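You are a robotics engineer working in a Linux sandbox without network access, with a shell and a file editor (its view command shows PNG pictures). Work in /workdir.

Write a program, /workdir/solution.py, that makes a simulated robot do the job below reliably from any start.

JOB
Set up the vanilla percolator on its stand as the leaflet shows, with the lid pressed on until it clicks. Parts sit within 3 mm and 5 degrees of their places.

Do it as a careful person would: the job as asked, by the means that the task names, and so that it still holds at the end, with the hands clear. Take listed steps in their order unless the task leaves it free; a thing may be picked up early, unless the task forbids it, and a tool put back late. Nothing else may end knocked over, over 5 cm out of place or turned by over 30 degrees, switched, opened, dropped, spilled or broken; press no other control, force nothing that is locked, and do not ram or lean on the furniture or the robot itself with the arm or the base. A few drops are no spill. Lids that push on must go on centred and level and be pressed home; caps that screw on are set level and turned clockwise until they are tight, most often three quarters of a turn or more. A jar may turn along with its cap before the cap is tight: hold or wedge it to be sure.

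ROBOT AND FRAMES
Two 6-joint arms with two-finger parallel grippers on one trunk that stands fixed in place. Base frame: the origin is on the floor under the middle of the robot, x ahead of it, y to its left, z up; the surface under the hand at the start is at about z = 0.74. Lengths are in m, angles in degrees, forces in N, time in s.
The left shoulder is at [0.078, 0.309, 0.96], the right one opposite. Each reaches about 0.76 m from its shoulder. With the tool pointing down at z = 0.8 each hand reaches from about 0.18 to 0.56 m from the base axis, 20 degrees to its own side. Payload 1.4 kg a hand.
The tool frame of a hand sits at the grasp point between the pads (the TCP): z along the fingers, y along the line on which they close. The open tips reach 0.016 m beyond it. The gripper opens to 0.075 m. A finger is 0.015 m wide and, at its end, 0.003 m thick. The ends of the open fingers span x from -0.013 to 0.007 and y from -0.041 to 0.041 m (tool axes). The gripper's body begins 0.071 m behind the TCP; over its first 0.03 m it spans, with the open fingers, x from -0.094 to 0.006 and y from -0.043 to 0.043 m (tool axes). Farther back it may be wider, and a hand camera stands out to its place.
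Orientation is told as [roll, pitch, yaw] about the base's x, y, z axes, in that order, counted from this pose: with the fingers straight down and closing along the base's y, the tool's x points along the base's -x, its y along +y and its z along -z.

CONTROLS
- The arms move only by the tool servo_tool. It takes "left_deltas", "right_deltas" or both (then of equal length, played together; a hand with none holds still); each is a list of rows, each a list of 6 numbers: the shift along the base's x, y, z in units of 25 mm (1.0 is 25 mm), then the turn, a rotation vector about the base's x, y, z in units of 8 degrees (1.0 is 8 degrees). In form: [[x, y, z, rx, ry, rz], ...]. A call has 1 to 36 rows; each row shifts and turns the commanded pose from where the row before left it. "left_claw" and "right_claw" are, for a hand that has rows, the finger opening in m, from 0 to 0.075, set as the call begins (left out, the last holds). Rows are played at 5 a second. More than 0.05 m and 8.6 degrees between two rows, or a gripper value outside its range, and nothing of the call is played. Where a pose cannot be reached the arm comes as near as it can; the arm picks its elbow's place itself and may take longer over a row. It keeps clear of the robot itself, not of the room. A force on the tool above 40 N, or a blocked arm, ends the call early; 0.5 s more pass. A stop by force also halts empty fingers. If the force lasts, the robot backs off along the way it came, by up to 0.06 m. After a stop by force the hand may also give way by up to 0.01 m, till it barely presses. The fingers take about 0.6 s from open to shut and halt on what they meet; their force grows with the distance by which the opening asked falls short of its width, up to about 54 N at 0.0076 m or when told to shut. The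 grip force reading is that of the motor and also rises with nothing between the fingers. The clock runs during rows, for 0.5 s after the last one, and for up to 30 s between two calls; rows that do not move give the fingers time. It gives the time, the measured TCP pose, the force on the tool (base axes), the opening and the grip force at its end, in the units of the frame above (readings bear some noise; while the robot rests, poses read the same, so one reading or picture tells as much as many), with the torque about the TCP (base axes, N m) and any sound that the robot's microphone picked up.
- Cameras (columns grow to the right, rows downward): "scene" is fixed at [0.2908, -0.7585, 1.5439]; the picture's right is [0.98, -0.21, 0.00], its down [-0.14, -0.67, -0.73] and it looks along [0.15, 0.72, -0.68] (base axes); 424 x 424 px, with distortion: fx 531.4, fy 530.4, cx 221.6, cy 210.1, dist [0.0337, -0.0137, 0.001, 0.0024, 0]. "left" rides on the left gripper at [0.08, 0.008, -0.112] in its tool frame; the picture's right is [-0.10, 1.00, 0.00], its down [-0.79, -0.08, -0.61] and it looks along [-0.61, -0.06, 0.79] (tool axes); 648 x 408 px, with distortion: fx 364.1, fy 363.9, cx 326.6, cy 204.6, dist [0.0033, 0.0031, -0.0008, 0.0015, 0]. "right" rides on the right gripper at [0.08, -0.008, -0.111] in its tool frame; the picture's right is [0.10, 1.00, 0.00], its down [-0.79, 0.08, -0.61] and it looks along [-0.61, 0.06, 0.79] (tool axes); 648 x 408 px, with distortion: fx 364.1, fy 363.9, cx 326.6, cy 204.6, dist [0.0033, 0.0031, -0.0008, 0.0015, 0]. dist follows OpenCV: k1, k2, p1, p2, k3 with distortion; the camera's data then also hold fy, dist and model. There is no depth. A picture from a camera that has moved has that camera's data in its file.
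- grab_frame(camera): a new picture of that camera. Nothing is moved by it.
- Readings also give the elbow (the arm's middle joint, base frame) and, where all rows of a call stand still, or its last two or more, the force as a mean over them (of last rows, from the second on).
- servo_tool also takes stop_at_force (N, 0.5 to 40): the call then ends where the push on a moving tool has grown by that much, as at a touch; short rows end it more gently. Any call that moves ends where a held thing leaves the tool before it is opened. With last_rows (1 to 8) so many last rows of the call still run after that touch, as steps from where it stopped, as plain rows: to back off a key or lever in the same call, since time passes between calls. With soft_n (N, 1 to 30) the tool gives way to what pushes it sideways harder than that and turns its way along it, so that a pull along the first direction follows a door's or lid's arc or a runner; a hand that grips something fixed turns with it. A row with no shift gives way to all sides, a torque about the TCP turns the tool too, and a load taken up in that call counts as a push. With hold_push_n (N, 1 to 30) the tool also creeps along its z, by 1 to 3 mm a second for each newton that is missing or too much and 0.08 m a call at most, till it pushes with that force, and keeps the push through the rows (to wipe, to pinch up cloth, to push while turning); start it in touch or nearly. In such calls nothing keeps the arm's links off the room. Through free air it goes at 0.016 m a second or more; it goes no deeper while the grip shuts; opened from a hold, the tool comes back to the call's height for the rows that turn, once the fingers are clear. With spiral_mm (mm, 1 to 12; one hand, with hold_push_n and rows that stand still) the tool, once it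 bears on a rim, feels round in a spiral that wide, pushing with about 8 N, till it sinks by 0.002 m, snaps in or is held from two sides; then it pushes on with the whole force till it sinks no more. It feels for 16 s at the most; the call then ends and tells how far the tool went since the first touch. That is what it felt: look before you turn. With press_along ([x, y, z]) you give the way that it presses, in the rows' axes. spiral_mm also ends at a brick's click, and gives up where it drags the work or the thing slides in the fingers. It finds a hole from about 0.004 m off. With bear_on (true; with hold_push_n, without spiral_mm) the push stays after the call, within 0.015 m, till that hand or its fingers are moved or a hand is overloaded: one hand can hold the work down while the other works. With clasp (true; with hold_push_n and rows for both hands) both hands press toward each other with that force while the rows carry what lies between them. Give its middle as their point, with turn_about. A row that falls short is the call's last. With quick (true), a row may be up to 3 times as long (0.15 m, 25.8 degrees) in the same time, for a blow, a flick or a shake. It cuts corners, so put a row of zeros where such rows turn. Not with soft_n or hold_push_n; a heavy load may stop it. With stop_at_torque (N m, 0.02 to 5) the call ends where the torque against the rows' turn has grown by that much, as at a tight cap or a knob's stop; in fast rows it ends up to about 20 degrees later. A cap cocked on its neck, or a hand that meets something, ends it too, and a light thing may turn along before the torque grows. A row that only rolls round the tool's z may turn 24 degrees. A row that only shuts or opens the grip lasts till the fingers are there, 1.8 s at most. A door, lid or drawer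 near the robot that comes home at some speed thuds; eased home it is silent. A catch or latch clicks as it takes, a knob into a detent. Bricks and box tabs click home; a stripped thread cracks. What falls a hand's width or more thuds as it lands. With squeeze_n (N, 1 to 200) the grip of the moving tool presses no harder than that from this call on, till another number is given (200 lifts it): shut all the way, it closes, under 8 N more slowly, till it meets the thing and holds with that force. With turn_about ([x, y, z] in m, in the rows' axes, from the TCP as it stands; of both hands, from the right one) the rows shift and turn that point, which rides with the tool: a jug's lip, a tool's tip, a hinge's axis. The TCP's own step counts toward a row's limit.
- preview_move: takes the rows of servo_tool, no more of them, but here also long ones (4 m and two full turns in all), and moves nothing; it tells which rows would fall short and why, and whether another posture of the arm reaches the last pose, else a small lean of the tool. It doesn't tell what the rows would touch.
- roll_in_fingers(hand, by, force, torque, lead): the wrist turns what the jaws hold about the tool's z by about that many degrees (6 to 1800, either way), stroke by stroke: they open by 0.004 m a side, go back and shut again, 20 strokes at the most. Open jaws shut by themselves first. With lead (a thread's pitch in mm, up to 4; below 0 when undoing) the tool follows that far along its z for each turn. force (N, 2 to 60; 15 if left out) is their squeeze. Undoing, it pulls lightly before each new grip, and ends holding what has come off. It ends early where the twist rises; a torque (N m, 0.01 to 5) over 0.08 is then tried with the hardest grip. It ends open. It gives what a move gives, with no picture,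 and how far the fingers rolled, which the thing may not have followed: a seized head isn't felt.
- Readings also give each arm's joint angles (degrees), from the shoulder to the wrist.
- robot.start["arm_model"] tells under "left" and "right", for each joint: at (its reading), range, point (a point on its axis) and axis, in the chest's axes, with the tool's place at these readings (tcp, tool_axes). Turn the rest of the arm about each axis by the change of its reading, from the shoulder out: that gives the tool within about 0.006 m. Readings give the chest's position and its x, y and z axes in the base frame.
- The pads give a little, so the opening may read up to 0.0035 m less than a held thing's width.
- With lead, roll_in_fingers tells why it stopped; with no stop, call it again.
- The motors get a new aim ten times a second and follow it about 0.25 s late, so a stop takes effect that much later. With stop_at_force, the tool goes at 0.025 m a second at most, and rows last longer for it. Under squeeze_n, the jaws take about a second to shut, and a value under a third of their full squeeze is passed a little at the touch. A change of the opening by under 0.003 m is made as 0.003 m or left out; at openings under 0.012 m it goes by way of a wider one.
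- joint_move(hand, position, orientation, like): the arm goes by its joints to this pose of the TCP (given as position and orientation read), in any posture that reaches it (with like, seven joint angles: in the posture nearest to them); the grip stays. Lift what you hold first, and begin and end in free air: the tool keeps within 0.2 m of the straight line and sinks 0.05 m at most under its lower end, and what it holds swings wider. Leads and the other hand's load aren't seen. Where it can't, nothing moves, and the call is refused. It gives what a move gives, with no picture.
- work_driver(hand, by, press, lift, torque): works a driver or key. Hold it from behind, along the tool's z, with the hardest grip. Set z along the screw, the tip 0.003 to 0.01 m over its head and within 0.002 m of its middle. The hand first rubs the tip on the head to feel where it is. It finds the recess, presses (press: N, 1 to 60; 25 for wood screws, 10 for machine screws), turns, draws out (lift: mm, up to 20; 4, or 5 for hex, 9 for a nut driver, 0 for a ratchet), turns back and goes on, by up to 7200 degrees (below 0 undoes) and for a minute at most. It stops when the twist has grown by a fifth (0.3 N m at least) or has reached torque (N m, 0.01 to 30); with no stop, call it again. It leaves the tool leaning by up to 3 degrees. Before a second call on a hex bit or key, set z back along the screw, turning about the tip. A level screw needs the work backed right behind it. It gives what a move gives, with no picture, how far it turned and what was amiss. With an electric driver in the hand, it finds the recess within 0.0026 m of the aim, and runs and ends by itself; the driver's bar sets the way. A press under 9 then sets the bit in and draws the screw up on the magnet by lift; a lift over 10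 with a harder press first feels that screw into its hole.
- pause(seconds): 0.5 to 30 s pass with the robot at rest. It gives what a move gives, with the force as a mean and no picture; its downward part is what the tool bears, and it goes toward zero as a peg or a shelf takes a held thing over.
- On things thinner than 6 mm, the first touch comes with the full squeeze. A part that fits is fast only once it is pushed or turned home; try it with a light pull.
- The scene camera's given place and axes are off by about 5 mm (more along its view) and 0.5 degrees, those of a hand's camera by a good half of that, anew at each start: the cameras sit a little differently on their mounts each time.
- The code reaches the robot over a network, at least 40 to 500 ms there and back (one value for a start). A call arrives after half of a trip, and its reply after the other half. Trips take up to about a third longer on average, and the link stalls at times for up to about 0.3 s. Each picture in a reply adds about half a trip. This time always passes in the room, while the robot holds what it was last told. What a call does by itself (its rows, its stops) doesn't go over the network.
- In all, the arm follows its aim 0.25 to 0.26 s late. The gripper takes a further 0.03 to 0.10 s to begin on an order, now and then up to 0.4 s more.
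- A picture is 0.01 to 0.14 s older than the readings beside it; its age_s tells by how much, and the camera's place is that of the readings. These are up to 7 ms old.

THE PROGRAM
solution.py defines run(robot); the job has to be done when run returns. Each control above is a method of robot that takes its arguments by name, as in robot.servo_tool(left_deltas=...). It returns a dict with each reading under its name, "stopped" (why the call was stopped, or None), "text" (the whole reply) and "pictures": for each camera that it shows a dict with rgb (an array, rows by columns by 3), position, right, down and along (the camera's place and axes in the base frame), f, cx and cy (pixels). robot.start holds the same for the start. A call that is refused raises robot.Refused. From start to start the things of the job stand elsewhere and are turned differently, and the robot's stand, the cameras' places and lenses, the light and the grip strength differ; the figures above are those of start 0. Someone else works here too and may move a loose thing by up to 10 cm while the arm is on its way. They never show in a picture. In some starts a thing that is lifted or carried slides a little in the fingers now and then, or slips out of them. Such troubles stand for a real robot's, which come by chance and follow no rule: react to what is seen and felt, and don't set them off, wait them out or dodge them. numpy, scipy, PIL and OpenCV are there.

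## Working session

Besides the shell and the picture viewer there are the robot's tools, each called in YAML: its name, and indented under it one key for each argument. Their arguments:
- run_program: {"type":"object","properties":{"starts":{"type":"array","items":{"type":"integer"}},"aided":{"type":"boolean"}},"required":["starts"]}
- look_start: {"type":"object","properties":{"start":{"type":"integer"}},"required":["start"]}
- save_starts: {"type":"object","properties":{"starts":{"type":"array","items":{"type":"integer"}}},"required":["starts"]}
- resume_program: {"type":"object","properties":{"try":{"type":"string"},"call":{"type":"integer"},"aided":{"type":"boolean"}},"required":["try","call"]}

Start 0 reads:
time: 0.0
left_position: [0.2822, 0.4319, 0.9714]
left_orientation: [0.8, -0.1, 0.1]
left_wrist_force: [0.4, 0.3, 0.0]
left_moment: [0.0, 0.0, 0.02]
left_grip_width: 0.0749
left_gripper_force: 0.0
left_joint angles: [-26.0, 5.1, 0.0, 101.3, 73.2, 90.6, -25.9]
left_elbow: [0.099, 0.319, 1.2231]
right_position: [0.2389, -0.4945, 0.9708]
right_orientation: [-0.9, 0.0, -0.3]
right_wrist_force: [0.2, -0.2, 0.5]
right_moment: [-0.01, -0.02, 0.01]
right_grip_width: 0.0749
right_gripper_force: 0.0
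right_joint angles: [-40.8, 4.6, 0.0, 101.9, 72.9, 90.7, -40.5]
right_elbow: [0.091, -0.3268, 1.2229]
chest position: [-0.0001, 0.0002, 0.9601]
chest axes: [[1.0, 0.0, 0.0], [0.0, 1.0, 0.0], [0.0, 0.0, 1.0]]
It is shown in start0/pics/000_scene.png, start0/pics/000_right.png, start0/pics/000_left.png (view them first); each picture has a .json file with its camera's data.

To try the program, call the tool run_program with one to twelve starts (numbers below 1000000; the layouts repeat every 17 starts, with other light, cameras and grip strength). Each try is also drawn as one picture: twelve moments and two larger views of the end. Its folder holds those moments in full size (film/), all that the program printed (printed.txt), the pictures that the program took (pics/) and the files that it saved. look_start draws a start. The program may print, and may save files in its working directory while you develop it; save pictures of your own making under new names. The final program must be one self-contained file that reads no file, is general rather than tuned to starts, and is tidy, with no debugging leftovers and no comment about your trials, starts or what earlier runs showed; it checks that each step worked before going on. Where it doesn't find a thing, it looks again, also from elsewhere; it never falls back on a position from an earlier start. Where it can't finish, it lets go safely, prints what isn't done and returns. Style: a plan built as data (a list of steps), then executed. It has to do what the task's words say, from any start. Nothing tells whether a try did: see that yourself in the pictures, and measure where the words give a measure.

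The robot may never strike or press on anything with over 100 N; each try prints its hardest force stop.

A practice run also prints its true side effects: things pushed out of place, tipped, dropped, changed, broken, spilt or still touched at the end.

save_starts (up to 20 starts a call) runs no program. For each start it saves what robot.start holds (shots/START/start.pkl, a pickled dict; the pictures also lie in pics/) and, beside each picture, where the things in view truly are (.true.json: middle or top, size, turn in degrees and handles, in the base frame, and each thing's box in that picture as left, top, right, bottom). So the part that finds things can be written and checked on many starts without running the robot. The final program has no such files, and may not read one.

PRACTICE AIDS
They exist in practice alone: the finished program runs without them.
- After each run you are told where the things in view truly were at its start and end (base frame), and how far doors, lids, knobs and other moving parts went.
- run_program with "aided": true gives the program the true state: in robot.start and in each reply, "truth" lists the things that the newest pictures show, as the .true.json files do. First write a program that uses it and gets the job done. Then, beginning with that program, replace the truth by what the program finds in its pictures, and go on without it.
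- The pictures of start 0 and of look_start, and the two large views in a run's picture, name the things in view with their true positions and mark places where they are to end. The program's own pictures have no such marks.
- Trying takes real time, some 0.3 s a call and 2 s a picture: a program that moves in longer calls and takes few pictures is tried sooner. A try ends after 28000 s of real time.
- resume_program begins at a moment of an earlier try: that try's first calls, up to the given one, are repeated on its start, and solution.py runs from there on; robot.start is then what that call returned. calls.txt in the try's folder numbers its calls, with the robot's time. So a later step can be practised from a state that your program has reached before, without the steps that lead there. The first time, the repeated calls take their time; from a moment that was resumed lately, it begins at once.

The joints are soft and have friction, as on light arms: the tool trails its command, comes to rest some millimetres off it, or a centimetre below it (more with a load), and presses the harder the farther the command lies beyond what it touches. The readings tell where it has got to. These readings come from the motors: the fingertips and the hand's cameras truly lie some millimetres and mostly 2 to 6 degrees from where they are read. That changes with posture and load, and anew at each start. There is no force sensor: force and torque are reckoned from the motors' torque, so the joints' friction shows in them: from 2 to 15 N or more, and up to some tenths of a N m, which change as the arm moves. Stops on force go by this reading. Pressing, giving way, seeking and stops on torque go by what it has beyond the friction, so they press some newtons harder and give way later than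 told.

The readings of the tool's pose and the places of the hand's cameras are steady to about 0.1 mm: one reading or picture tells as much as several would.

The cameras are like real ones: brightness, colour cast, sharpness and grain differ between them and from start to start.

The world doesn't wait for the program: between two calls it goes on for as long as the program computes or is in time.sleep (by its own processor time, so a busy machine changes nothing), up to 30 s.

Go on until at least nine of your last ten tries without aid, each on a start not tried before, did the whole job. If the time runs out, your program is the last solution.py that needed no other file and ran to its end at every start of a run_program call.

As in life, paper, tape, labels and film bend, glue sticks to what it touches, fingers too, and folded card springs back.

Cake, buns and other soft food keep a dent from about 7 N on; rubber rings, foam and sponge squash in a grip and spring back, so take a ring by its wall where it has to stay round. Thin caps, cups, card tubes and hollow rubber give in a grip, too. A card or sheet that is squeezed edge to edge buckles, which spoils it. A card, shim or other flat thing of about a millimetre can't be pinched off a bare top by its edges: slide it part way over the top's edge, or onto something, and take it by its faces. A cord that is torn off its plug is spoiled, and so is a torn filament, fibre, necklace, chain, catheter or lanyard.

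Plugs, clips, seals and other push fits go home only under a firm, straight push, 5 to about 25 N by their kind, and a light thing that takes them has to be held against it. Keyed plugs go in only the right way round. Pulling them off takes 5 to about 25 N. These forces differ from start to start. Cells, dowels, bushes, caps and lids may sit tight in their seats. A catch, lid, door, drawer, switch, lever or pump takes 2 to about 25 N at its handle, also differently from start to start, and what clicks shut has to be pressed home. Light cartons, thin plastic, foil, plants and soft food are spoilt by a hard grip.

```bash
cd /workdir; ls -laR . | head -50; cat start0/pics/*.json
```

```text
.:
total 16
drwxr-xr-x  4 agent agent 4096 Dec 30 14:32 .
drwxr-xr-x 22 root  root  4096 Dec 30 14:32 ..
drwxr-xr-x  2 agent agent 4096 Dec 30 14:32 pics
drwxr-xr-x  3 agent agent 4096 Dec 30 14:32 start0

./pics:
total 8
drwxr-xr-x 2 agent agent 4096 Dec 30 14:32 .
drwxr-xr-x 4 agent agent 4096 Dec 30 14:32 ..

./start0:
total 12
drwxr-xr-x 3 agent agent 4096 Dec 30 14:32 .
drwxr-xr-x 4 agent agent 4096 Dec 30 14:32 ..
drwxr-xr-x 2 agent agent 4096 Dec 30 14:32 pics

./start0/pics:
total 928
drwxr-xr-x 2 agent agent   4096 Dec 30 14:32 .
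drwxr-xr-x 3 agent agent   4096 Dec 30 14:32 ..
-rw-r--r-- 1 agent agent    275 Jan  1  1970 000_left.json
-rw-r--r-- 1 agent agent 373420 Jan  1  1970 000_left.png
-rw-r--r-- 1 agent agent    278 Jan  1  1970 000_right.json
-rw-r--r-- 1 agent agent 283589 Jan  1  1970 000_right.png
-rw-r--r-- 1 agent agent    276 Jan  1  1970 000_scene.json
-rw-r--r-- 1 agent agent 265481 Jan  1  1970 000_scene.png
{"position": [0.2024, 0.4373, 1.0837], "right": [0.0964, 0.9953, 0.013], "down": [0.7864, -0.0841, 0.612], "along": [0.6102, -0.0488, -0.7908], "f": 364.1, "cx": 326.6, "cy": 204.6, "fy": 363.9, "dist": [0.0033, 0.0031, -0.0008, 0.0015, 0], "model": "radial", "age_s": 0.044}{"position": [0.1585, -0.5008, 1.0819], "right": [-0.0917, 0.9956, -0.0162], "down": [0.7878, 0.0825, 0.6104], "along": [0.6092, 0.0432, -0.7919], "f": 364.1, "cx": 326.6, "cy": 204.6, "fy": 363.9, "dist": [0.0033, 0.0031, -0.0008, 0.0015, 0], "model": "radial", "age_s": 0.055}{"position": [0.2908, -0.7585, 1.5439], "right": [0.9785, -0.2063, 0.0], "down": [-0.1405, -0.6665, -0.7321], "along": [0.1511, 0.7164, -0.6811], "f": 531.4, "cx": 221.6, "cy": 210.1, "fy": 530.4, "dist": [0.0337, -0.0137, 0.001, 0.0024, 0], "model": "radial", "age_s": 0.095}
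```

View /workdir/start0/pics/000_scene.png

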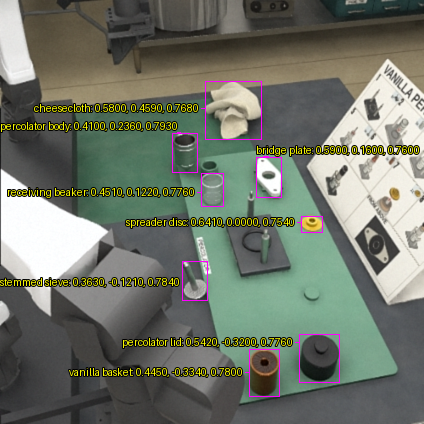

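View /workdir/start0/pics/000_right.png

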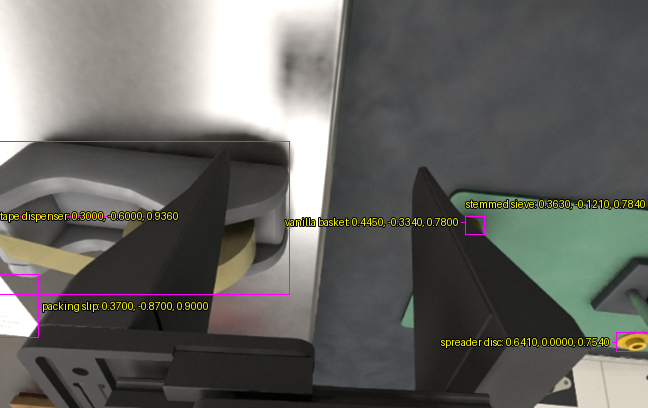

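View /workdir/start0/pics/000_left.png

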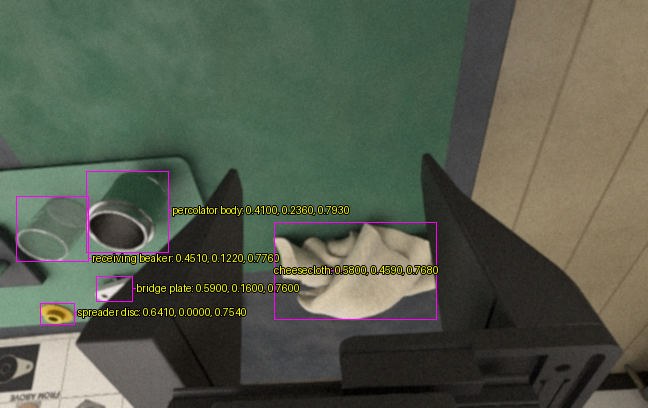

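save_starts:
  starts: [0,1,2,3,4,5,6,7,8,9,10,11,12,13,14,15,16]

```text
shots/0: start.pkl, pics/000_scene.true.json, pics/000_right.true.json, pics/000_left.true.json
shots/1: start.pkl, pics/000_scene.true.json, pics/000_right.true.json, pics/000_left.true.json
shots/2: start.pkl, pics/000_scene.true.json, pics/000_right.true.json, pics/000_left.true.json
shots/3: start.pkl, pics/000_scene.true.json, pics/000_right.true.json, pics/000_left.true.json
shots/4: start.pkl, pics/000_scene.true.json, pics/000_right.true.json, pics/000_left.true.json
shots/5: start.pkl, pics/000_scene.true.json, pics/000_right.true.json, pics/000_left.true.json
shots/6: start.pkl, pics/000_scene.true.json, pics/000_right.true.json, pics/000_left.true.json
shots/7: start.pkl, pics/000_scene.true.json, pics/000_right.true.json, pics/000_left.true.json
shots/8: start.pkl, pics/000_scene.true.json, pics/000_right.true.json, pics/000_left.true.json
shots/9: start.pkl, pics/000_scene.true.json, pics/000_right.true.json, pics/000_left.true.json
shots/10: start.pkl, pics/000_scene.true.json, pics/000_right.true.json, pics/000_left.true.json
shots/11: start.pkl, pics/000_scene.true.json, pics/000_right.true.json, pics/000_left.true.json
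shots/12: start.pkl, pics/000_scene.true.json, pics/000_right.true.json, pics/000_left.true.json
shots/13: start.pkl, pics/000_scene.true.json, pics/000_right.true.json, pics/000_left.true.json
shots/14: start.pkl, pics/000_scene.true.json, pics/000_right.true.json, pics/000_left.true.json
shots/15: start.pkl, pics/000_scene.true.json, pics/000_right.true.json, pics/000_left.true.json
shots/16: start.pkl, pics/000_scene.true.json, pics/000_right.true.json, pics/000_left.true.json
```

look_start:
  start: 1

```text
time: 0.0
left_position: [0.2949, 0.4119, 0.9693]
left_orientation: [0.7, 0.0, 0.0]
left_wrist_force: [0.3, -0.3, -0.2]
left_moment: [0.03, -0.03, -0.01]
left_grip_width: 0.0751
left_gripper_force: 0.2
left_joint angles: [-21.5, 6.0, 0.0, 100.7, 73.1, 90.7, -21.5]
left_elbow: [0.104, 0.3171, 1.223]
right_position: [0.3232, -0.2896, 0.9719]
right_orientation: [0.3, -0.1, 0.0]
right_wrist_force: [0.7, -0.1, 0.2]
right_moment: [0.01, 0.01, -0.02]
right_grip_width: 0.0751
right_gripper_force: 0.1
right_joint angles: [1.8, 7.5, 0.0, 98.3, 74.0, 89.7, 1.8]
right_elbow: [0.1149, -0.2981, 1.2221]
chest position: [0.0, -0.0001, 0.96]
chest axes: [[1.0, 0.0, 0.0], [0.0, 1.0, 0.0], [0.0, 0.0, 1.0]]
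pictures: runs/002_start1/pics/000_scene.png, runs/002_start1/pics/000_right.png, runs/002_start1/pics/000_left.png
```

```bash
cd /workdir; ls -R shots/0 runs; cat shots/0/pics/000_scene.true.json; python3 -c "
import pickle
d=pickle.load(open('shots/0/start.pkl','rb'))
for k,v in d.items():
    if k=='pictures':
        for c,p in v.items(): print(c,{a:(b if a!='rgb' else b.shape) for a,b in p.items()})
    else: print(k,v)
"; nproc; free -g; python3 -V; pip list 2>/dev/null
```

```text
runs:
002_start1

runs/002_start1:
pics

runs/002_start1/pics:
000_left.json
000_left.png
000_right.json
000_right.png
000_scene.json
000_scene.png

shots/0:
pics
start.pkl

shots/0/pics:
000_left.json
000_left.png
000_left.true.json
000_right.json
000_right.png
000_right.true.json
000_scene.json
000_scene.png
000_scene.true.json
{"time_s": 0.0, "things": [{"name": "receiving beaker", "centre": [0.451, 0.122, 0.776], "size": [0.048, 0.048, 0.056], "yaw": 178.0, "tilt": 0, "foot_top_z": [0.748, 0.804], "box": [201, 173, 223, 206]}, {"name": "bridge plate", "centre": [0.59, 0.16, 0.76], "size": [0.134, 0.056, 0.01], "yaw": -90.0, "tilt": 0, "foot_top_z": [0.755, 0.765], "box": [256, 157, 281, 197]}, {"name": "percolator body", "centre": [0.41, 0.236, 0.793], "size": [0.058, 0.058, 0.09], "yaw": 57.0, "tilt": 0, "foot_top_z": [0.748, 0.838], "box": [172, 133, 197, 172]}, {"name": "stemmed sieve", "centre": [0.363, -0.121, 0.784], "size": [0.045, 0.045, 0.082], "yaw": 8.0, "tilt": 11, "foot_top_z": [0.739, 0.83], "box": [182, 261, 207, 300]}, {"name": "vanilla basket", "centre": [0.445, -0.334, 0.78], "size": [0.044, 0.044, 0.064], "yaw": 131.0, "tilt": 0, "foot_top_z": [0.748, 0.812], "box": [249, 349, 279, 396]}, {"name": "spreader disc", "centre": [0.641, 0.0, 0.754], "size": [0.044, 0.044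, 0.012], "yaw": 124.0, "tilt": 0, "foot_top_z": [0.748, 0.76], "box": [301, 216, 322, 232]}, {"name": "percolator lid", "centre": [0.542, -0.32, 0.776], "size": [0.059, 0.059, 0.057], "yaw": 77.0, "tilt": 0, "foot_top_z": [0.748, 0.805], "box": [299, 334, 339, 382]}, {"name": "tape dispenser", "centre": [0.3, -0.6, 0.936], "size": [0.15, 0.058, 0.072], "yaw": 90.0, "tilt": 0, "foot_top_z": [0.9, 0.972]}, {"name": "cheesecloth", "centre": [0.58, 0.459, 0.768], "corners": [[0.62, 0.607, 0.741], [0.535, 0.569, 0.744], [0.523, 0.351, 0.744], [0.632, 0.399, 0.766]], "top_z": 0.815, "own_corners": [[0.564, 0.44, 0.749], [0.523, 0.351, 0.744], [0.556, 0.523, 0.77], [0.62, 0.607, 0.741]], "lies_open": 0.21, "box": [205, 81, 261, 139]}, {"name": "packing slip", "centre": [0.37, -0.87, 0.9], "size": [0.216, 0.279, 0.0], "yaw": 90.0, "tilt": 0, "foot_top_z": [0.9, 0.9]}]}stopped None
text time: 0.0
left_position: [0.2822, 0.4319, 0.9714]
left_orientation: [0.8, -0.1, 0.1]
left_wrist_force: [0.4, 0.3, 0.0]
left_moment: [0.0, 0.0, 0.02]
left_grip_width: 0.0749
left_gripper_force: 0.0
left_joint angles: [-26.0, 5.1, 0.0, 101.3, 73.2, 90.6, -25.9]
left_elbow: [0.099, 0.319, 1.2231]
right_position: [0.2389, -0.4945, 0.9708]
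right_orientation: [-0.9, 0.0, -0.3]
right_wrist_force: [0.2, -0.2, 0.5]
right_moment: [-0.01, -0.02, 0.01]
right_grip_width: 0.0749
right_gripper_force: 0.0
right_joint angles: [-40.8, 4.6, 0.0, 101.9, 72.9, 90.7, -40.5]
right_elbow: [0.091, -0.3268, 1.2229]
chest position: [-0.0001, 0.0002, 0.9601]
chest axes: [[1.0, 0.0, 0.0], [0.0, 1.0, 0.0], [0.0, 0.0, 1.0]]
time 0.0
left_position [0.2822, 0.4319, 0.9714]
left_orientation [0.8, -0.1, 0.1]
left_wrist_force [0.4, 0.3, 0.0]
left_moment [0.0, 0.0, 0.02]
left_grip_width 0.0749
left_gripper_force 0.0
left_joint angles [-26.0, 5.1, 0.0, 101.3, 73.2, 90.6, -25.9]
left_elbow [0.099, 0.319, 1.2231]
right_position [0.2389, -0.4945, 0.9708]
right_orientation [-0.9, 0.0, -0.3]
right_wrist_force [0.2, -0.2, 0.5]
right_moment [-0.01, -0.02, 0.01]
right_grip_width 0.0749
right_gripper_force 0.0
right_joint angles [-40.8, 4.6, 0.0, 101.9, 72.9, 90.7, -40.5]
right_elbow [0.091, -0.3268, 1.2229]
chest position [-0.0001, 0.0002, 0.9601]
chest axes [[1.0, 0.0, 0.0], [0.0, 1.0, 0.0], [0.0, 0.0, 1.0]]
scene {'position': array([ 0.2908, -0.7585,  1.5439]), 'right': array([ 0.9785, -0.2063,  0.    ]), 'down': array([-0.1405, -0.6665, -0.7321]), 'along': array([ 0.1511,  0.7164, -0.6811]), 'f': 531.4, 'cx': 221.6, 'cy': 210.1, 'fy': 530.4, 'dist': array([ 0.0337, -0.0137,  0.001 ,  0.0024,  0.    ]), 'model': 'radial', 'age_s': 0.095, 'rgb': (424, 424, 3)}
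right {'position': array([ 0.1585, -0.5008,  1.0819]), 'right': array([-0.0917,  0.9956, -0.0162]), 'down': array([0.7878, 0.0825, 0.6104]), 'along': array([ 0.6092,  0.0432, -0.7919]), 'f': 364.1, 'cx': 326.6, 'cy': 204.6, 'fy': 363.9, 'dist': array([ 0.0033,  0.0031, -0.0008,  0.0015,  0.    ]), 'model': 'radial', 'age_s': 0.055, 'rgb': (408, 648, 3)}
left {'position': array([0.2024, 0.4373, 1.0837]), 'right': array([0.0964, 0.9953, 0.013 ]), 'down': array([ 0.7864, -0.0841,  0.612 ]), 'along': array([ 0.6102, -0.0488, -0.7908]), 'f': 364.1, 'cx': 326.6, 'cy': 204.6, 'fy': 363.9, 'dist': array([ 0.0033,  0.0031, -0.0008,  0.0015,  0.    ]), 'model': 'radial', 'age_s': 0.044, 'rgb': (408, 648, 3)}
arm_model {'left': {'at': [-26.02, 5.07, 0.0, 101.25, 73.23, 90.64, -25.94], 'range': [[-148.0, 173.0], [-88.0, 118.0], [0.0, 0.0], [2.0, 175.0], [-88.0, 88.0], [2.0, 178.0], [-118.0, 118.0]], 'point': [[0.06, 0.3, -0.0409], [0.078, 0.3088, 0.0], [0.078, 0.3088, 0.0], [0.0989, 0.319, 0.263], [0.3254, 0.4295, 0.2517], [0.3614, 0.4471, 0.178], [0.326, 0.4303, 0.1424]], 'axis': [[0.0, 0.0, -1.0], [-0.4387, 0.8986, 0.0], [0.0, 0.0, 0.0], [-0.4387, 0.8986, 0.0], [-0.4387, 0.8986, 0.0], [0.8986, 0.4387, 0.0079], [-0.0022, -0.0135, 0.9999]], 'slides': [False, False, False, False, False, False, False], 'tcp': [0.2822, 0.432, 0.0113], 'tool_axes': [[-1.0, -0.0016, -0.0022], [-0.0016, 0.9999, 0.0135], [0.0022, 0.0135, -0.9999]]}, 'right': {'at': [-40.78, 4.64, 0.0, 101.86, 72.89, 90.66, -40.47], 'range': [[-148.0, 173.0], [-88.0, 118.0], [0.0, 0.0], [2.0, 175.0], [-88.0, 88.0], [2.0, 178.0], [-118.0, 118.0]], 'point': [[0.06, -0.3, -0.0409], [0.0752, -0.313, 0.0], [0.0752, -0.313, 0.0], [0.0913, -0.327, 0.2631], [0.2821, -0.4916, 0.2511], [0.3126, -0.5179, 0.1775], [0.2827, -0.4927, 0.1418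]], 'axis': [[0.0, 0.0, 1.0], [0.6532, 0.7572, 0.0], [0.0, 0.0, 0.0], [0.6532, 0.7572, 0.0], [0.6532, 0.7572, 0.0], [-0.7571, 0.6532, -0.0107], [0.0006, -0.0157, -0.9999]], 'slides': [False, False, False, False, False, False, False], 'tcp': [0.2388, -0.4945, 0.0108], 'tool_axes': [[-1.0, 0.0055, -0.0006], [0.0055, 0.9999, -0.0157], [0.0006, -0.0157, -0.9999]]}}
2
               total        used        free      shared  buff/cache   available
Mem:               3           0           3           0           0           3
Swap:              0           0           0
Python 3.13.15
```

```bash
cd /workdir; python3 -c "
from PIL import Image
import pickle, numpy as np
ims=[pickle.load(open(f'shots/{i}/start.pkl','rb'))['pictures']['scene']['rgb'] for i in range(17)]
print([i.shape for i in ims])
W=Image.new('RGB',(424*3,424*3))
for k in range(2):
  W=Image.new('RGB',(424*3,424*3))
  for j in range(9):
    if k*9+j<17: W.paste(Image.fromarray(ims[k*9+j]),(424*(j%3),424*(j//3)))
  W.save(f'pics/all{k}.png')
"
```

```text
[(424, 424, 3), (424, 424, 3), (424, 424, 3), (424, 424, 3), (424, 424, 3), (424, 424, 3), (424, 424, 3), (424, 424, 3), (424, 424, 3), (424, 424, 3), (424, 424, 3), (424, 424, 3), (424, 424, 3), (424, 424, 3), (424, 424, 3), (424, 424, 3), (424, 424, 3)]
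```

View /workdir/pics/all0.png

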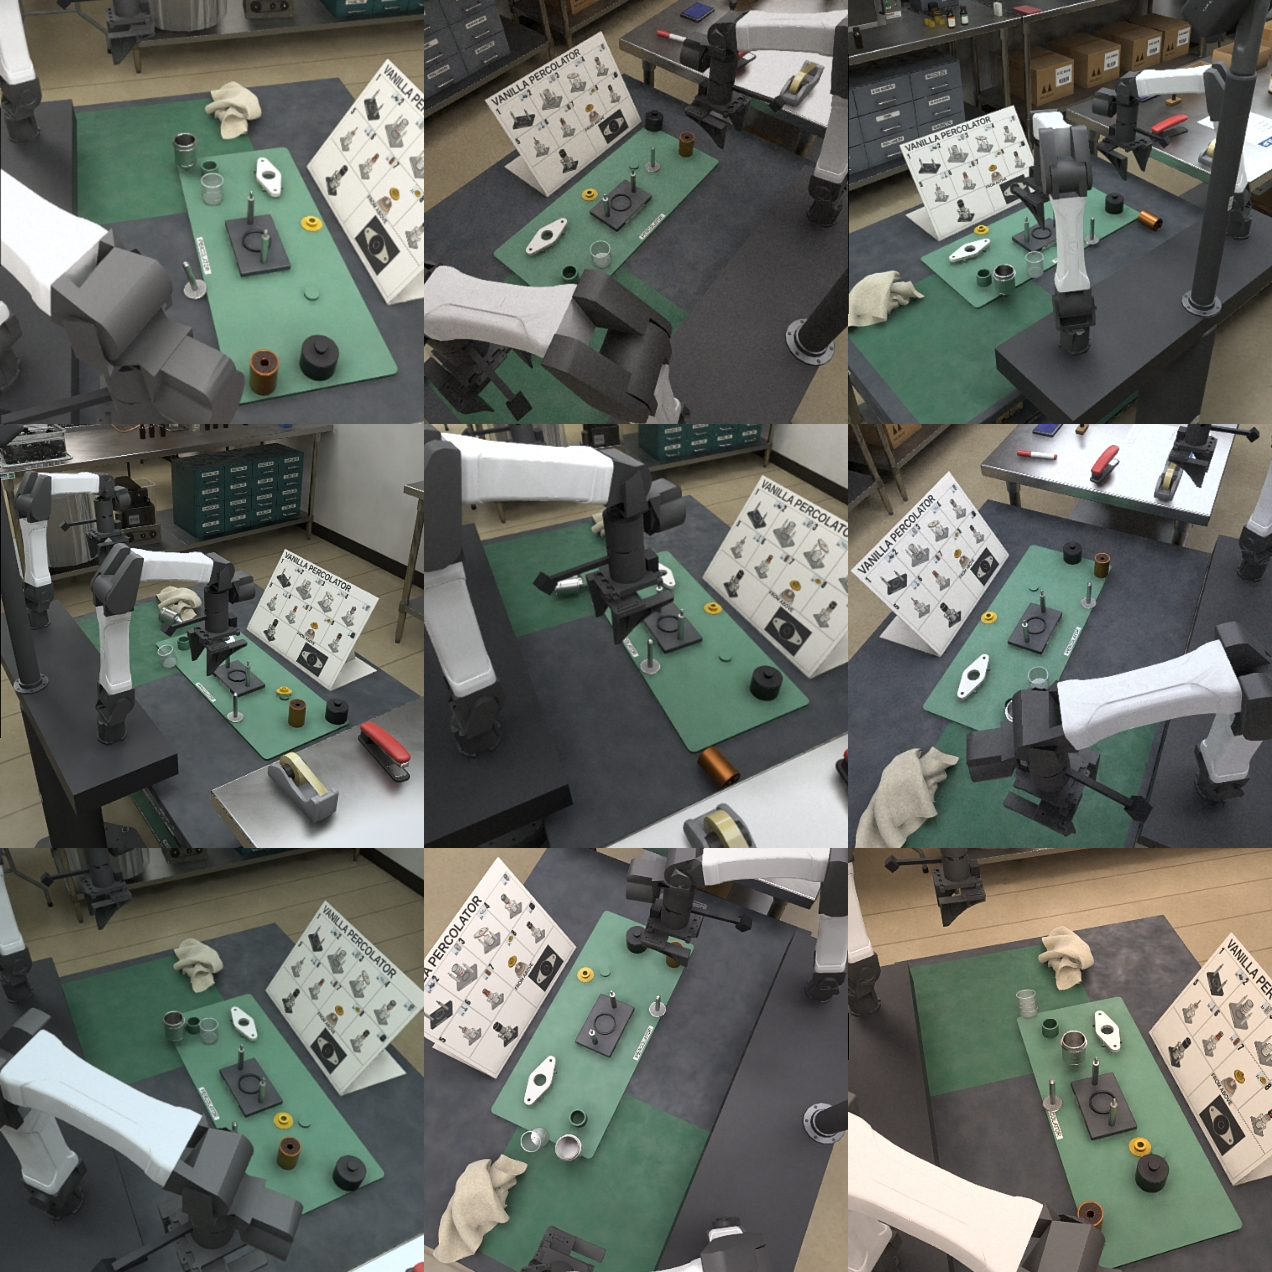

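View /workdir/pics/all1.png

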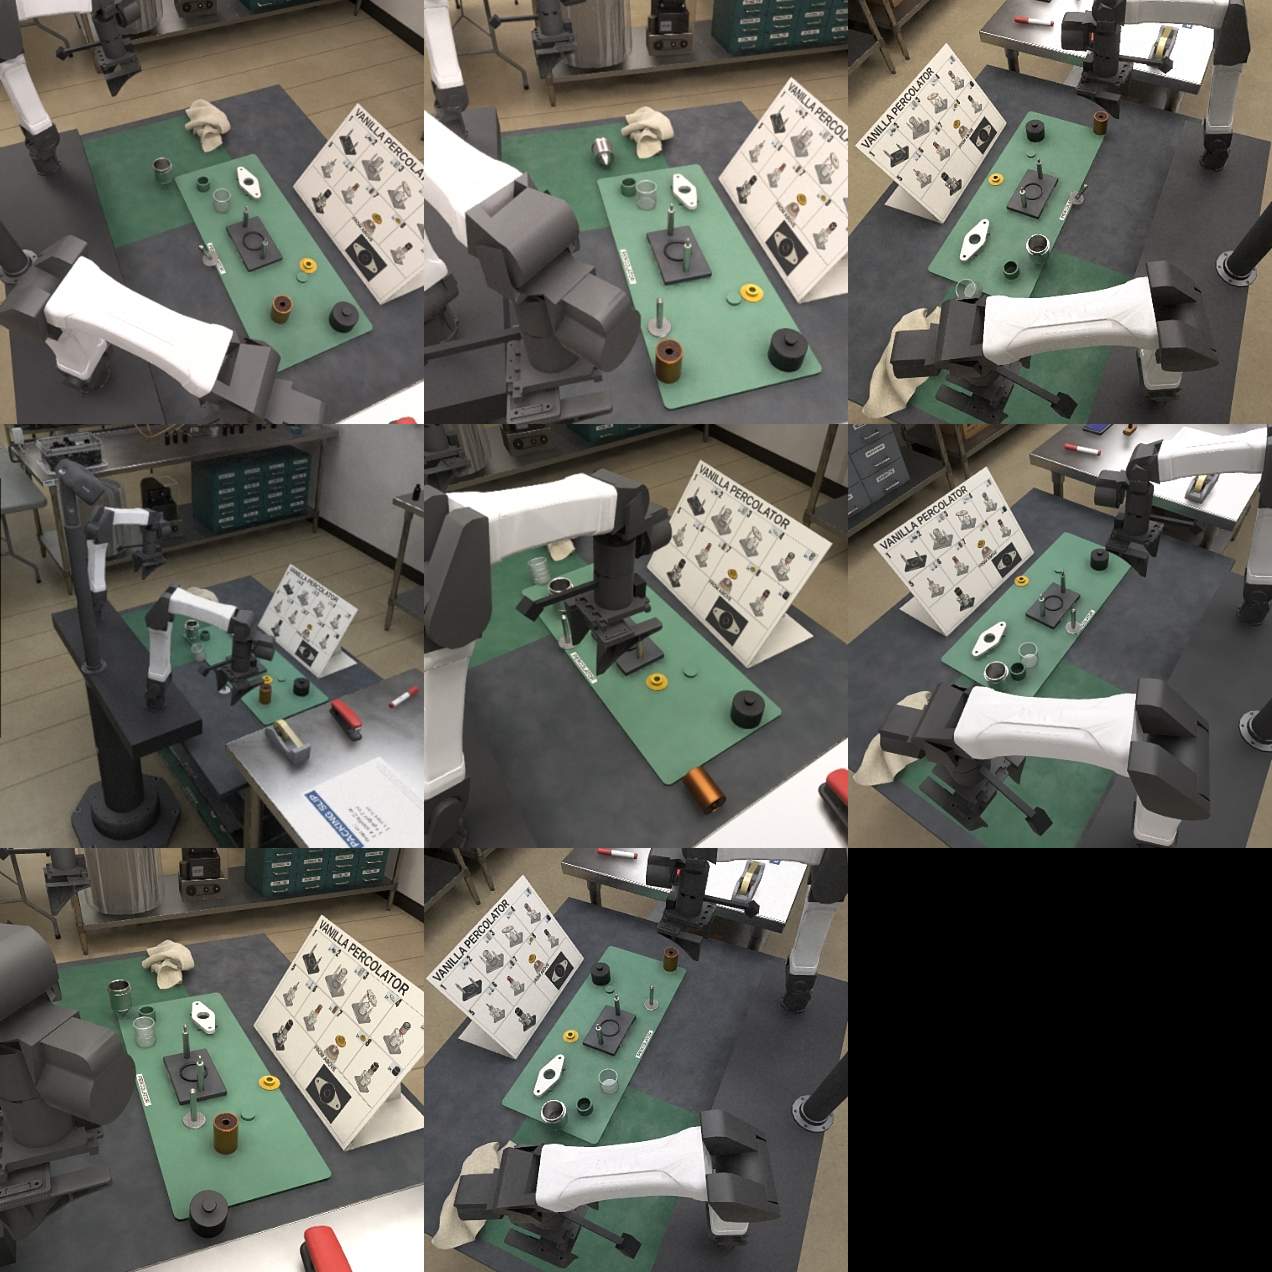

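```bash
cd /workdir; python3 -c "
import json,pickle
for i in range(17):
    T={}
    for c in ['scene','left','right']:
        for t in json.load(open(f'shots/{i}/pics/000_{c}.true.json'))['things']: T.setdefault(t['name'],t)
    d=pickle.load(open(f'shots/{i}/start.pkl','rb'))
    print('==',i,d['pictures']['scene']['position'],d['left_position'],d['right_position'])
    for n,t in T.items():
        print('  ',n,t.get('centre'),t.get('size'),t.get('yaw'),t.get('tilt'))
" | head -120; python3 -c "import cv2,scipy,numpy;print(cv2.__version__,scipy.__version__,numpy.__version__)"; python3 -c "import matplotlib"; python3 -c "import torch"; which gcc cc g++
```

```text
== 0 [ 0.2908 -0.7585  1.5439] [0.2822, 0.4319, 0.9714] [0.2389, -0.4945, 0.9708]
   receiving beaker [0.451, 0.122, 0.776] [0.048, 0.048, 0.056] 178.0 0
   bridge plate [0.59, 0.16, 0.76] [0.134, 0.056, 0.01] -90.0 0
   percolator body [0.41, 0.236, 0.793] [0.058, 0.058, 0.09] 57.0 0
   stemmed sieve [0.363, -0.121, 0.784] [0.045, 0.045, 0.082] 8.0 11
   vanilla basket [0.445, -0.334, 0.78] [0.044, 0.044, 0.064] 131.0 0
   spreader disc [0.641, 0.0, 0.754] [0.044, 0.044, 0.012] 124.0 0
   percolator lid [0.542, -0.32, 0.776] [0.059, 0.059, 0.057] 77.0 0
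   tape dispenser [0.3, -0.6, 0.936] [0.15, 0.058, 0.072] 90.0 0
   cheesecloth [0.58, 0.459, 0.768] None None None
   packing slip [0.37, -0.87, 0.9] [0.216, 0.279, 0.0] 90.0 0
== 1 [0.0198 0.4139 1.6314] [0.2949, 0.4119, 0.9693] [0.3232, -0.2896, 0.9719]
   receiving beaker [0.434, 0.072, 0.776] [0.048, 0.048, 0.056] -51.0 0
   bridge plate [0.59, 0.11, 0.76] [0.134, 0.056, 0.01] -90.0 0
   percolator body [0.414, 0.275, 0.767] [0.058, 0.058, 0.09] -14.0 86
   stemmed sieve [0.534, -0.263, 0.789] [0.045, 0.045, 0.082] 32.0 0
   vanilla basket [0.493, -0.375, 0.78] [0.044, 0.044, 0.064] 95.0 0
   spreader disc [0.607, -0.066, 0.754] [0.044, 0.044, 0.012] -31.0 0
   percolator lid [0.647, -0.414, 0.774] [0.059, 0.059, 0.057] 72.0 14
   percolator stand [0.51, -0.09, 0.799] [0.15, 0.1, 0.103] -90.0 0
   cheesecloth [0.58, 0.409, 0.768] None None None
   tape dispenser [0.3, -0.65, 0.936] [0.15, 0.058, 0.072] 90.0 0
   percolator board [0.53, -0.09, 0.76] [0.64, 0.28, 0.04] -90.0 0
   stapler [0.51, -0.66, 0.916] [0.15, 0.038, 0.032] 80.0 0
   stapler arm [0.51, -0.659, 0.941] None None None
== 2 [-0.5728  0.9102  1.7803] [0.3101, 0.1248, 0.9723] [0.3444, -0.1941, 0.9713]
   receiving beaker [0.399, 0.129, 0.776] [0.048, 0.048, 0.056] 25.0 0
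   bridge plate [0.59, 0.21, 0.76] [0.134, 0.056, 0.01] -90.0 0
   percolator body [0.382, 0.243, 0.785] [0.058, 0.058, 0.09] 157.0 0
   stemmed sieve [0.401, -0.092, 0.789] [0.045, 0.045, 0.082] -166.0 0
   vanilla basket [0.341, -0.283, 0.761] [0.044, 0.044, 0.064] 89.0 90
   spreader disc [0.661, 0.121, 0.754] [0.044, 0.044, 0.012] -172.0 0
   percolator lid [0.472, -0.262, 0.776] [0.059, 0.059, 0.057] -63.0 0
   percolator stand [0.51, 0.01, 0.799] [0.15, 0.1, 0.103] -90.0 0
   percolator board [0.53, 0.01, 0.76] [0.64, 0.28, 0.04] -90.0 0
   tape dispenser [0.3, -0.55, 0.936] [0.15, 0.058, 0.072] 90.0 0
   stapler [0.51, -0.56, 0.916] [0.15, 0.038, 0.032] 80.0 0
   stapler arm [0.51, -0.559, 0.941] None None None
== 3 [-0.2582 -1.3285  1.7709] [0.299, 0.3971, 0.9928] [0.3069, -0.2905, 0.972]
   receiving beaker [0.375, 0.049, 0.773] [0.048, 0.048, 0.056] -174.0 16
   bridge plate [0.59, 0.06, 0.76] [0.134, 0.056, 0.01] -90.0 0
   percolator body [0.501, 0.261, 0.767] [0.058, 0.058, 0.09] -162.0 86
   stemmed sieve [0.413, -0.282, 0.789] [0.045, 0.045, 0.082] 104.0 0
   vanilla basket [0.542, -0.385, 0.78] [0.044, 0.044, 0.064] -118.0 0
   spreader disc [0.592, -0.262, 0.76] [0.044, 0.044, 0.012] -108.0 16
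   percolator lid [0.647, -0.424, 0.776] [0.059, 0.059, 0.057] 34.0 0
   percolator stand [0.51, -0.14, 0.799] [0.15, 0.1, 0.103] -90.0 0
   percolator board [0.53, -0.14, 0.76] [0.64, 0.28, 0.04] -90.0 0
   cheesecloth [0.581, 0.359, 0.767] None None None
   tape dispenser [0.3, -0.7, 0.936] [0.15, 0.058, 0.072] 90.0 0
== 4 [ 0.1376 -0.7616  1.4393] [0.2972, 0.4089, 0.9711] [0.3051, -0.2498, 0.972]
   receiving beaker [0.397, 0.077, 0.776] [0.048, 0.048, 0.056] 32.0 0
   bridge plate [0.59, 0.11, 0.76] [0.134, 0.056, 0.01] -90.0 0
   percolator body [0.349, 0.161, 0.767] [0.058, 0.058, 0.09] -96.0 86
   stemmed sieve [0.415, -0.184, 0.789] [0.045, 0.045, 0.082] 66.0 0
   vanilla basket [0.414, -0.462, 0.762] [0.044, 0.044, 0.064] 8.0 89
   spreader disc [0.646, -0.07, 0.754] [0.044, 0.044, 0.012] -147.0 0
   percolator lid [0.602, -0.343, 0.776] [0.059, 0.059, 0.057] 39.0 0
   percolator stand [0.51, -0.09, 0.799] [0.15, 0.1, 0.103] -90.0 0
   cheesecloth [0.58, 0.409, 0.768] None None None
   percolator board [0.53, -0.09, 0.76] [0.64, 0.28, 0.04] -90.0 0
   tape dispenser [0.3, -0.65, 0.936] [0.15, 0.058, 0.072] 90.0 0
== 5 [0.225  0.6104 1.6274] [0.2692, 0.4576, 0.9706] [0.2551, -0.4687, 1.0099]
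   receiving beaker [0.478, 0.172, 0.776] [0.048, 0.048, 0.056] 41.0 0
   bridge plate [0.64, 0.21, 0.76] [0.134, 0.056, 0.01] -90.0 0
   percolator body [0.473, 0.284, 0.793] [0.058, 0.058, 0.09] -157.0 0
   stemmed sieve [0.457, -0.133, 0.789] [0.045, 0.045, 0.082] -42.0 0
   vanilla basket [0.462, -0.263, 0.78] [0.044, 0.044, 0.064] 95.0 0
   spreader disc [0.7, 0.021, 0.754] [0.044, 0.044, 0.012] 150.0 0
   percolator lid [0.569, -0.295, 0.776] [0.059, 0.059, 0.057] -33.0 0
   tape dispenser [0.35, -0.55, 0.936] [0.15, 0.058, 0.072] 90.0 0
   stapler arm [0.56, -0.559, 0.941] None None None
   stapler [0.56, -0.56, 0.916] [0.15, 0.038, 0.032] 80.0 0
   packing slip [0.42, -0.82, 0.9] [0.216, 0.279, 0.0] 90.0 0
   cheesecloth [0.63, 0.509, 0.768] None None None
== 6 [ 0.1838 -0.6962  1.5967] [0.3026, 0.396, 0.9704] [0.2055, -0.5207, 0.9724]
   receiving beaker [0.484, 0.055, 0.776] [0.048, 0.048, 0.056] 87.0 0
   bridge plate [0.59, 0.06, 0.76] [0.134, 0.056, 0.01] -90.0 0
   percolator body [0.398, 0.08, 0.793] [0.058, 0.058, 0.09] -126.0 0
   stemmed sieve [0.41, -0.261, 0.789] [0.045, 0.045, 0.082] 88.0 0
   vanilla basket [0.495, -0.347, 0.78] [0.044, 0.044, 0.064] -178.0 0
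   spreader disc [0.538, -0.256, 0.754] [0.044, 0.044, 0.012] -176.0 0
   percolator lid [0.59, -0.431, 0.776] [0.059, 0.059, 0.057] 77.0 0
   tape dispenser [0.3, -0.7, 0.936] [0.15, 0.058, 0.072] 90.0 0
   cheesecloth [0.58, 0.359, 0.768] None None None
   stapler [0.51, -0.71, 0.916] [0.15, 0.038, 0.032] 80.0 0
   stapler arm [0.51, -0.709, 0.941] None None None
== 7 [0.2455 0.2794 1.7735] [0.2682, 0.4597, 0.9705] [0.3672, -0.2121, 0.9707]
   receiving beaker [0.527, 0.291, 0.774] [0.048, 0.048, 0.056] -125.0 21
   bridge plate [0.59, 0.16, 0.76] [0.134, 0.056, 0.01] -90.0 0
   percolator body [0.437, 0.277, 0.793] [0.058, 0.058, 0.09] 16.0 0
   stemmed sieve [0.406, -0.139, 0.789] [0.045, 0.045, 0.082] 51.0 0
   vanilla basket [0.425, -0.29, 0.78] [0.044, 0.044, 0.064] -141.0 0
   spreader disc [0.625, -0.151, 0.754] [0.044, 0.044, 0.012] 86.0 0
   percolator lid [0.538, -0.296, 0.776] [0.059, 0.059, 0.057] 81.0 0
   percolator stand [0.51, -0.04, 0.799] [0.15, 0.1, 0.103] -90.0 0
   percolator board [0.53, -0.04, 0.76] [0.64, 0.28, 0.04] -90.0 0
   cheesecloth [0.58, 0.459, 0.768] None None None
== 8 [ 0.2663 -0.6129  1.6397] [0.274, 0.449, 0.9706] [0.2501, -0.4787, 0.9699]
   receiving beaker [0.425, 0.294, 0.773] [0.048, 0.048, 0.056] 149.0 17
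   bridge plate [0.59, 0.16, 0.76] [0.134, 0.056, 0.01] -90.0 0
   percolator body [0.484, 0.089, 0.793] [0.058, 0.058, 0.09] -114.0 0
   stemmed sieve [0.41, -0.001, 0.789] [0.045, 0.045, 0.082] 95.0 0
   vanilla basket [0.401, -0.283, 0.78] [0.044, 0.044, 0.064] -138.0 0
   spreader disc [0.55, -0.155, 0.754] [0.044, 0.044, 0.012] -80.0 0
   percolator lid [0.544, -0.224, 0.776] [0.059, 0.059, 0.057] 89.0 0
   tape dispenser [0.3, -0.6, 0.936] [0.15, 0.058, 0.072] 90.0 0
   stapler arm [0.51, -0.609, 0.941] None None None
   cheesecloth [0.58, 0.459, 0.768] None None None
== 9 [ 0.1958 -0.6032  1.655 ] [0.2895, 0.4216, 0.981] [0.2271, -0.4971, 0.9712]
   receiving beaker [0.482, 0.062, 0.776] [0.048, 0.048, 0.056] -166.0 0
   bridge plate [0.59, 0.11, 0.76] [0.134, 0.056, 0.01] -90.0 0
   percolator body [0.358, 0.218, 0.785] [0.058, 0.058, 0.09] -131.0 0
   stemmed sieve [0.374, -0.087, 0.786] [0.045, 0.045, 0.082] -3.0 20
   vanilla basket [0.48, -0.296, 0.78] [0.044, 0.044, 0.064] -19.0 0
   spreader disc [0.612, -0.205, 0.754] [0.044, 0.044, 0.012] -15.0 0
   percolator lid [0.608, -0.364, 0.776] [0.059, 0.059, 0.057] 73.0 0
   tape dispenser [0.3, -0.65, 0.936] [0.15, 0.058, 0.072] 90.0 0
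   stapler [0.51, -0.66, 0.916] [0.15, 0.038, 0.032] 80.0 0
   stapler arm [0.51, -0.659, 0.941] None None None
4.12.0 1.16.1 2.3.5Exception ignored on flushing sys.stdout:
BrokenPipeError: [Errno 32] Broken pipe
Traceback (most recent call last):
  File "<string>", line 1, in <module>
    import matplotlib
ModuleNotFoundError: No module named 'matplotlib'
Traceback (most recent call last):
  File "<string>", line 1, in <module>
    import torch
ModuleNotFoundError: No module named 'torch'
which: no gcc in (/usr/local/sbin:/usr/local/bin:/usr/sbin:/usr/bin:/sbin:/bin)
which: no cc in (/usr/local/sbin:/usr/local/bin:/usr/sbin:/usr/bin:/sbin:/bin)
which: no g++ in (/usr/local/sbin:/usr/local/bin:/usr/sbin:/usr/bin:/sbin:/bin)
```

```bash
cd /workdir; cat > tab.py <<'E'
import json,pickle,sys,glob,os
names=['percolator board','percolator stand','receiving beaker','bridge plate','percolator body','stemmed sieve','vanilla basket','spreader disc','percolator lid']
S=sorted(int(os.path.basename(p)) for p in glob.glob('shots/*'))
A={}
for i in S:
    T={}
    for c in ['scene','left','right']:
        for t in json.load(open(f'shots/{i}/pics/000_{c}.true.json'))['things']: T.setdefault(t['name'],t)
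    A[i]=T
for n in names:
    print('==',n)
    for i in S:
        t=A[i].get(n); b=A[i].get('bridge plate')
        if t: print('  ',i,t['centre'],t['yaw'],t['tilt'], {k:v for k,v in t.items() if k not in('name','centre','size','yaw','tilt','box','foot_top_z')})
print(set(n for T in A.values() for n in T))
E
python3 tab.py
```

```text
== percolator board
   1 [0.53, -0.09, 0.76] -90.0 0 {}
   2 [0.53, 0.01, 0.76] -90.0 0 {}
   3 [0.53, -0.14, 0.76] -90.0 0 {}
   4 [0.53, -0.09, 0.76] -90.0 0 {}
   7 [0.53, -0.04, 0.76] -90.0 0 {}
   11 [0.53, -0.09, 0.76] -90.0 0 {}
   13 [0.53, -0.04, 0.76] -90.0 0 {}
   14 [0.58, -0.14, 0.76] -90.0 0 {}
   16 [0.53, -0.09, 0.76] -90.0 0 {}
== percolator stand
   1 [0.51, -0.09, 0.799] -90.0 0 {}
   2 [0.51, 0.01, 0.799] -90.0 0 {}
   3 [0.51, -0.14, 0.799] -90.0 0 {}
   4 [0.51, -0.09, 0.799] -90.0 0 {}
   7 [0.51, -0.04, 0.799] -90.0 0 {}
   11 [0.51, -0.09, 0.799] -90.0 0 {}
   13 [0.51, -0.04, 0.799] -90.0 0 {}
   14 [0.56, -0.14, 0.799] -90.0 0 {}
   16 [0.51, -0.09, 0.799] -90.0 0 {}
== receiving beaker
   0 [0.451, 0.122, 0.776] 178.0 0 {}
   1 [0.434, 0.072, 0.776] -51.0 0 {}
   2 [0.399, 0.129, 0.776] 25.0 0 {}
   3 [0.375, 0.049, 0.773] -174.0 16 {}
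   4 [0.397, 0.077, 0.776] 32.0 0 {}
   5 [0.478, 0.172, 0.776] 41.0 0 {}
   6 [0.484, 0.055, 0.776] 87.0 0 {}
   7 [0.527, 0.291, 0.774] -125.0 21 {}
   8 [0.425, 0.294, 0.773] 149.0 17 {}
   9 [0.482, 0.062, 0.776] -166.0 0 {}
   10 [0.489, 0.046, 0.776] -90.0 0 {}
   11 [0.528, 0.245, 0.773] 101.0 16 {}
   12 [0.375, -0.003, 0.773] 139.0 16 {}
   13 [0.456, 0.294, 0.773] -32.0 17 {}
   14 [0.508, 0.057, 0.776] -109.0 0 {}
   15 [0.438, 0.068, 0.776] 76.0 0 {}
   16 [0.431, 0.073, 0.776] 150.0 0 {}
== bridge plate
   0 [0.59, 0.16, 0.76] -90.0 0 {}
   1 [0.59, 0.11, 0.76] -90.0 0 {}
   2 [0.59, 0.21, 0.76] -90.0 0 {}
   3 [0.59, 0.06, 0.76] -90.0 0 {}
   4 [0.59, 0.11, 0.76] -90.0 0 {}
   5 [0.64, 0.21, 0.76] -90.0 0 {}
   6 [0.59, 0.06, 0.76] -90.0 0 {}
   7 [0.59, 0.16, 0.76] -90.0 0 {}
   8 [0.59, 0.16, 0.76] -90.0 0 {}
   9 [0.59, 0.11, 0.76] -90.0 0 {}
   10 [0.59, 0.06, 0.76] -90.0 0 {}
   11 [0.59, 0.11, 0.76] -90.0 0 {}
   12 [0.59, 0.06, 0.76] -90.0 0 {}
   13 [0.59, 0.16, 0.76] -90.0 0 {}
   14 [0.64, 0.06, 0.76] -90.0 0 {}
   15 [0.59, 0.11, 0.76] -90.0 0 {}
   16 [0.59, 0.11, 0.76] -90.0 0 {}
== percolator body
   0 [0.41, 0.236, 0.793] 57.0 0 {}
   1 [0.414, 0.275, 0.767] -14.0 86 {}
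   2 [0.382, 0.243, 0.785] 157.0 0 {}
   3 [0.501, 0.261, 0.767] -162.0 86 {}
   4 [0.349, 0.161, 0.767] -96.0 86 {}
   5 [0.473, 0.284, 0.793] -157.0 0 {}
   6 [0.398, 0.08, 0.793] -126.0 0 {}
   7 [0.437, 0.277, 0.793] 16.0 0 {}
   8 [0.484, 0.089, 0.793] -114.0 0 {}
   9 [0.358, 0.218, 0.785] -131.0 0 {}
   10 [0.426, 0.258, 0.767] 167.0 86 {}
   11 [0.407, 0.095, 0.793] 179.0 0 {}
   12 [0.404, 0.112, 0.793] -115.0 0 {}
   13 [0.445, 0.136, 0.793] -57.0 0 {}
   14 [0.523, 0.164, 0.793] 24.0 0 {}
   15 [0.406, 0.193, 0.793] -173.0 0 {}
   16 [0.499, 0.218, 0.793] -142.0 0 {}
== stemmed sieve
   0 [0.363, -0.121, 0.784] 8.0 11 {}
   1 [0.534, -0.263, 0.789] 32.0 0 {}
   2 [0.401, -0.092, 0.789] -166.0 0 {}
   3 [0.413, -0.282, 0.789] 104.0 0 {}
   4 [0.415, -0.184, 0.789] 66.0 0 {}
   5 [0.457, -0.133, 0.789] -42.0 0 {}
   6 [0.41, -0.261, 0.789] 88.0 0 {}
   7 [0.406, -0.139, 0.789] 51.0 0 {}
   8 [0.41, -0.001, 0.789] 95.0 0 {}
   9 [0.374, -0.087, 0.786] -3.0 20 {}
   10 [0.423, -0.306, 0.789] -140.0 0 {}
   11 [0.374, -0.124, 0.786] 15.0 21 {}
   12 [0.366, -0.22, 0.781] 121.0 0 {}
   13 [0.407, 0.044, 0.789] 153.0 0 {}
   14 [0.467, -0.102, 0.789] 0.0 0 {}
   15 [0.477, -0.21, 0.789] 76.0 0 {}
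   16 [0.439, -0.228, 0.789] -111.0 0 {}
== vanilla basket
   0 [0.445, -0.334, 0.78] 131.0 0 {}
   1 [0.493, -0.375, 0.78] 95.0 0 {}
   2 [0.341, -0.283, 0.761] 89.0 90 {}
   3 [0.542, -0.385, 0.78] -118.0 0 {}
   4 [0.414, -0.462, 0.762] 8.0 89 {}
   5 [0.462, -0.263, 0.78] 95.0 0 {}
   6 [0.495, -0.347, 0.78] -178.0 0 {}
   7 [0.425, -0.29, 0.78] -141.0 0 {}
   8 [0.401, -0.283, 0.78] -138.0 0 {}
   9 [0.48, -0.296, 0.78] -19.0 0 {}
   10 [0.413, -0.397, 0.78] 80.0 0 {}
   11 [0.413, -0.407, 0.78] 41.0 0 {}
   12 [0.46, -0.352, 0.78] -114.0 0 {}
   13 [0.434, -0.404, 0.761] -4.0 90 {}
   14 [0.53, -0.506, 0.761] 162.0 90 {}
   15 [0.515, -0.288, 0.78] 5.0 0 {}
   16 [0.445, -0.397, 0.78] 47.0 0 {}
== spreader disc
   0 [0.641, 0.0, 0.754] 124.0 0 {}
   1 [0.607, -0.066, 0.754] -31.0 0 {}
   2 [0.661, 0.121, 0.754] -172.0 0 {}
   3 [0.592, -0.262, 0.76] -108.0 16 {}
   4 [0.646, -0.07, 0.754] -147.0 0 {}
   5 [0.7, 0.021, 0.754] 150.0 0 {}
   6 [0.538, -0.256, 0.754] -176.0 0 {}
   7 [0.625, -0.151, 0.754] 86.0 0 {}
   8 [0.55, -0.155, 0.754] -80.0 0 {}
   9 [0.612, -0.205, 0.754] -15.0 0 {}
   10 [0.621, -0.273, 0.754] 71.0 0 {}
   11 [0.637, -0.1, 0.754] -178.0 0 {}
   12 [0.531, -0.254, 0.754] 9.0 0 {}
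   13 [0.507, -0.162, 0.754] -116.0 0 {}
   14 [0.704, -0.177, 0.754] -124.0 0 {}
   15 [0.656, -0.155, 0.754] -95.0 0 {}
   16 [0.605, -0.028, 0.754] -99.0 0 {}
== percolator lid
   0 [0.542, -0.32, 0.776] 77.0 0 {}
   1 [0.647, -0.414, 0.774] 72.0 14 {}
   2 [0.472, -0.262, 0.776] -63.0 0 {}
   3 [0.647, -0.424, 0.776] 34.0 0 {}
   4 [0.602, -0.343, 0.776] 39.0 0 {}
   5 [0.569, -0.295, 0.776] -33.0 0 {}
   6 [0.59, -0.431, 0.776] 77.0 0 {}
   7 [0.538, -0.296, 0.776] 81.0 0 {}
   8 [0.544, -0.224, 0.776] 89.0 0 {}
   9 [0.608, -0.364, 0.776] 73.0 0 {}
   10 [0.618, -0.419, 0.776] 123.0 0 {}
   11 [0.6, -0.31, 0.776] 2.0 0 {}
   12 [0.604, -0.373, 0.776] -147.0 0 {}
   13 [0.601, -0.326, 0.776] -159.0 0 {}
   14 [0.533, -0.373, 0.776] 92.0 0 {}
   15 [0.44, -0.428, 0.774] -171.0 11 {}
   16 [0.626, -0.262, 0.776] -144.0 0 {}
{'percolator lid', 'tape dispenser', 'packing slip', 'percolator board', 'percolator body', 'stapler arm', 'percolator stand', 'stapler', 'spreader disc', 'cheesecloth', 'stemmed sieve', 'vanilla basket', 'bridge plate', 'receiving beaker'}
```

```bash
cd /workdir; python3 -c "
from PIL import Image
import pickle, numpy as np
im=pickle.load(open(f'shots/15/start.pkl','rb'))['pictures']['scene']['rgb']
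Image.fromarray(im[60:330,80:424]).resize((344*4,270*4),Image.LANCZOS).save('pics/z.png')
"
```

```text
(no output)
```

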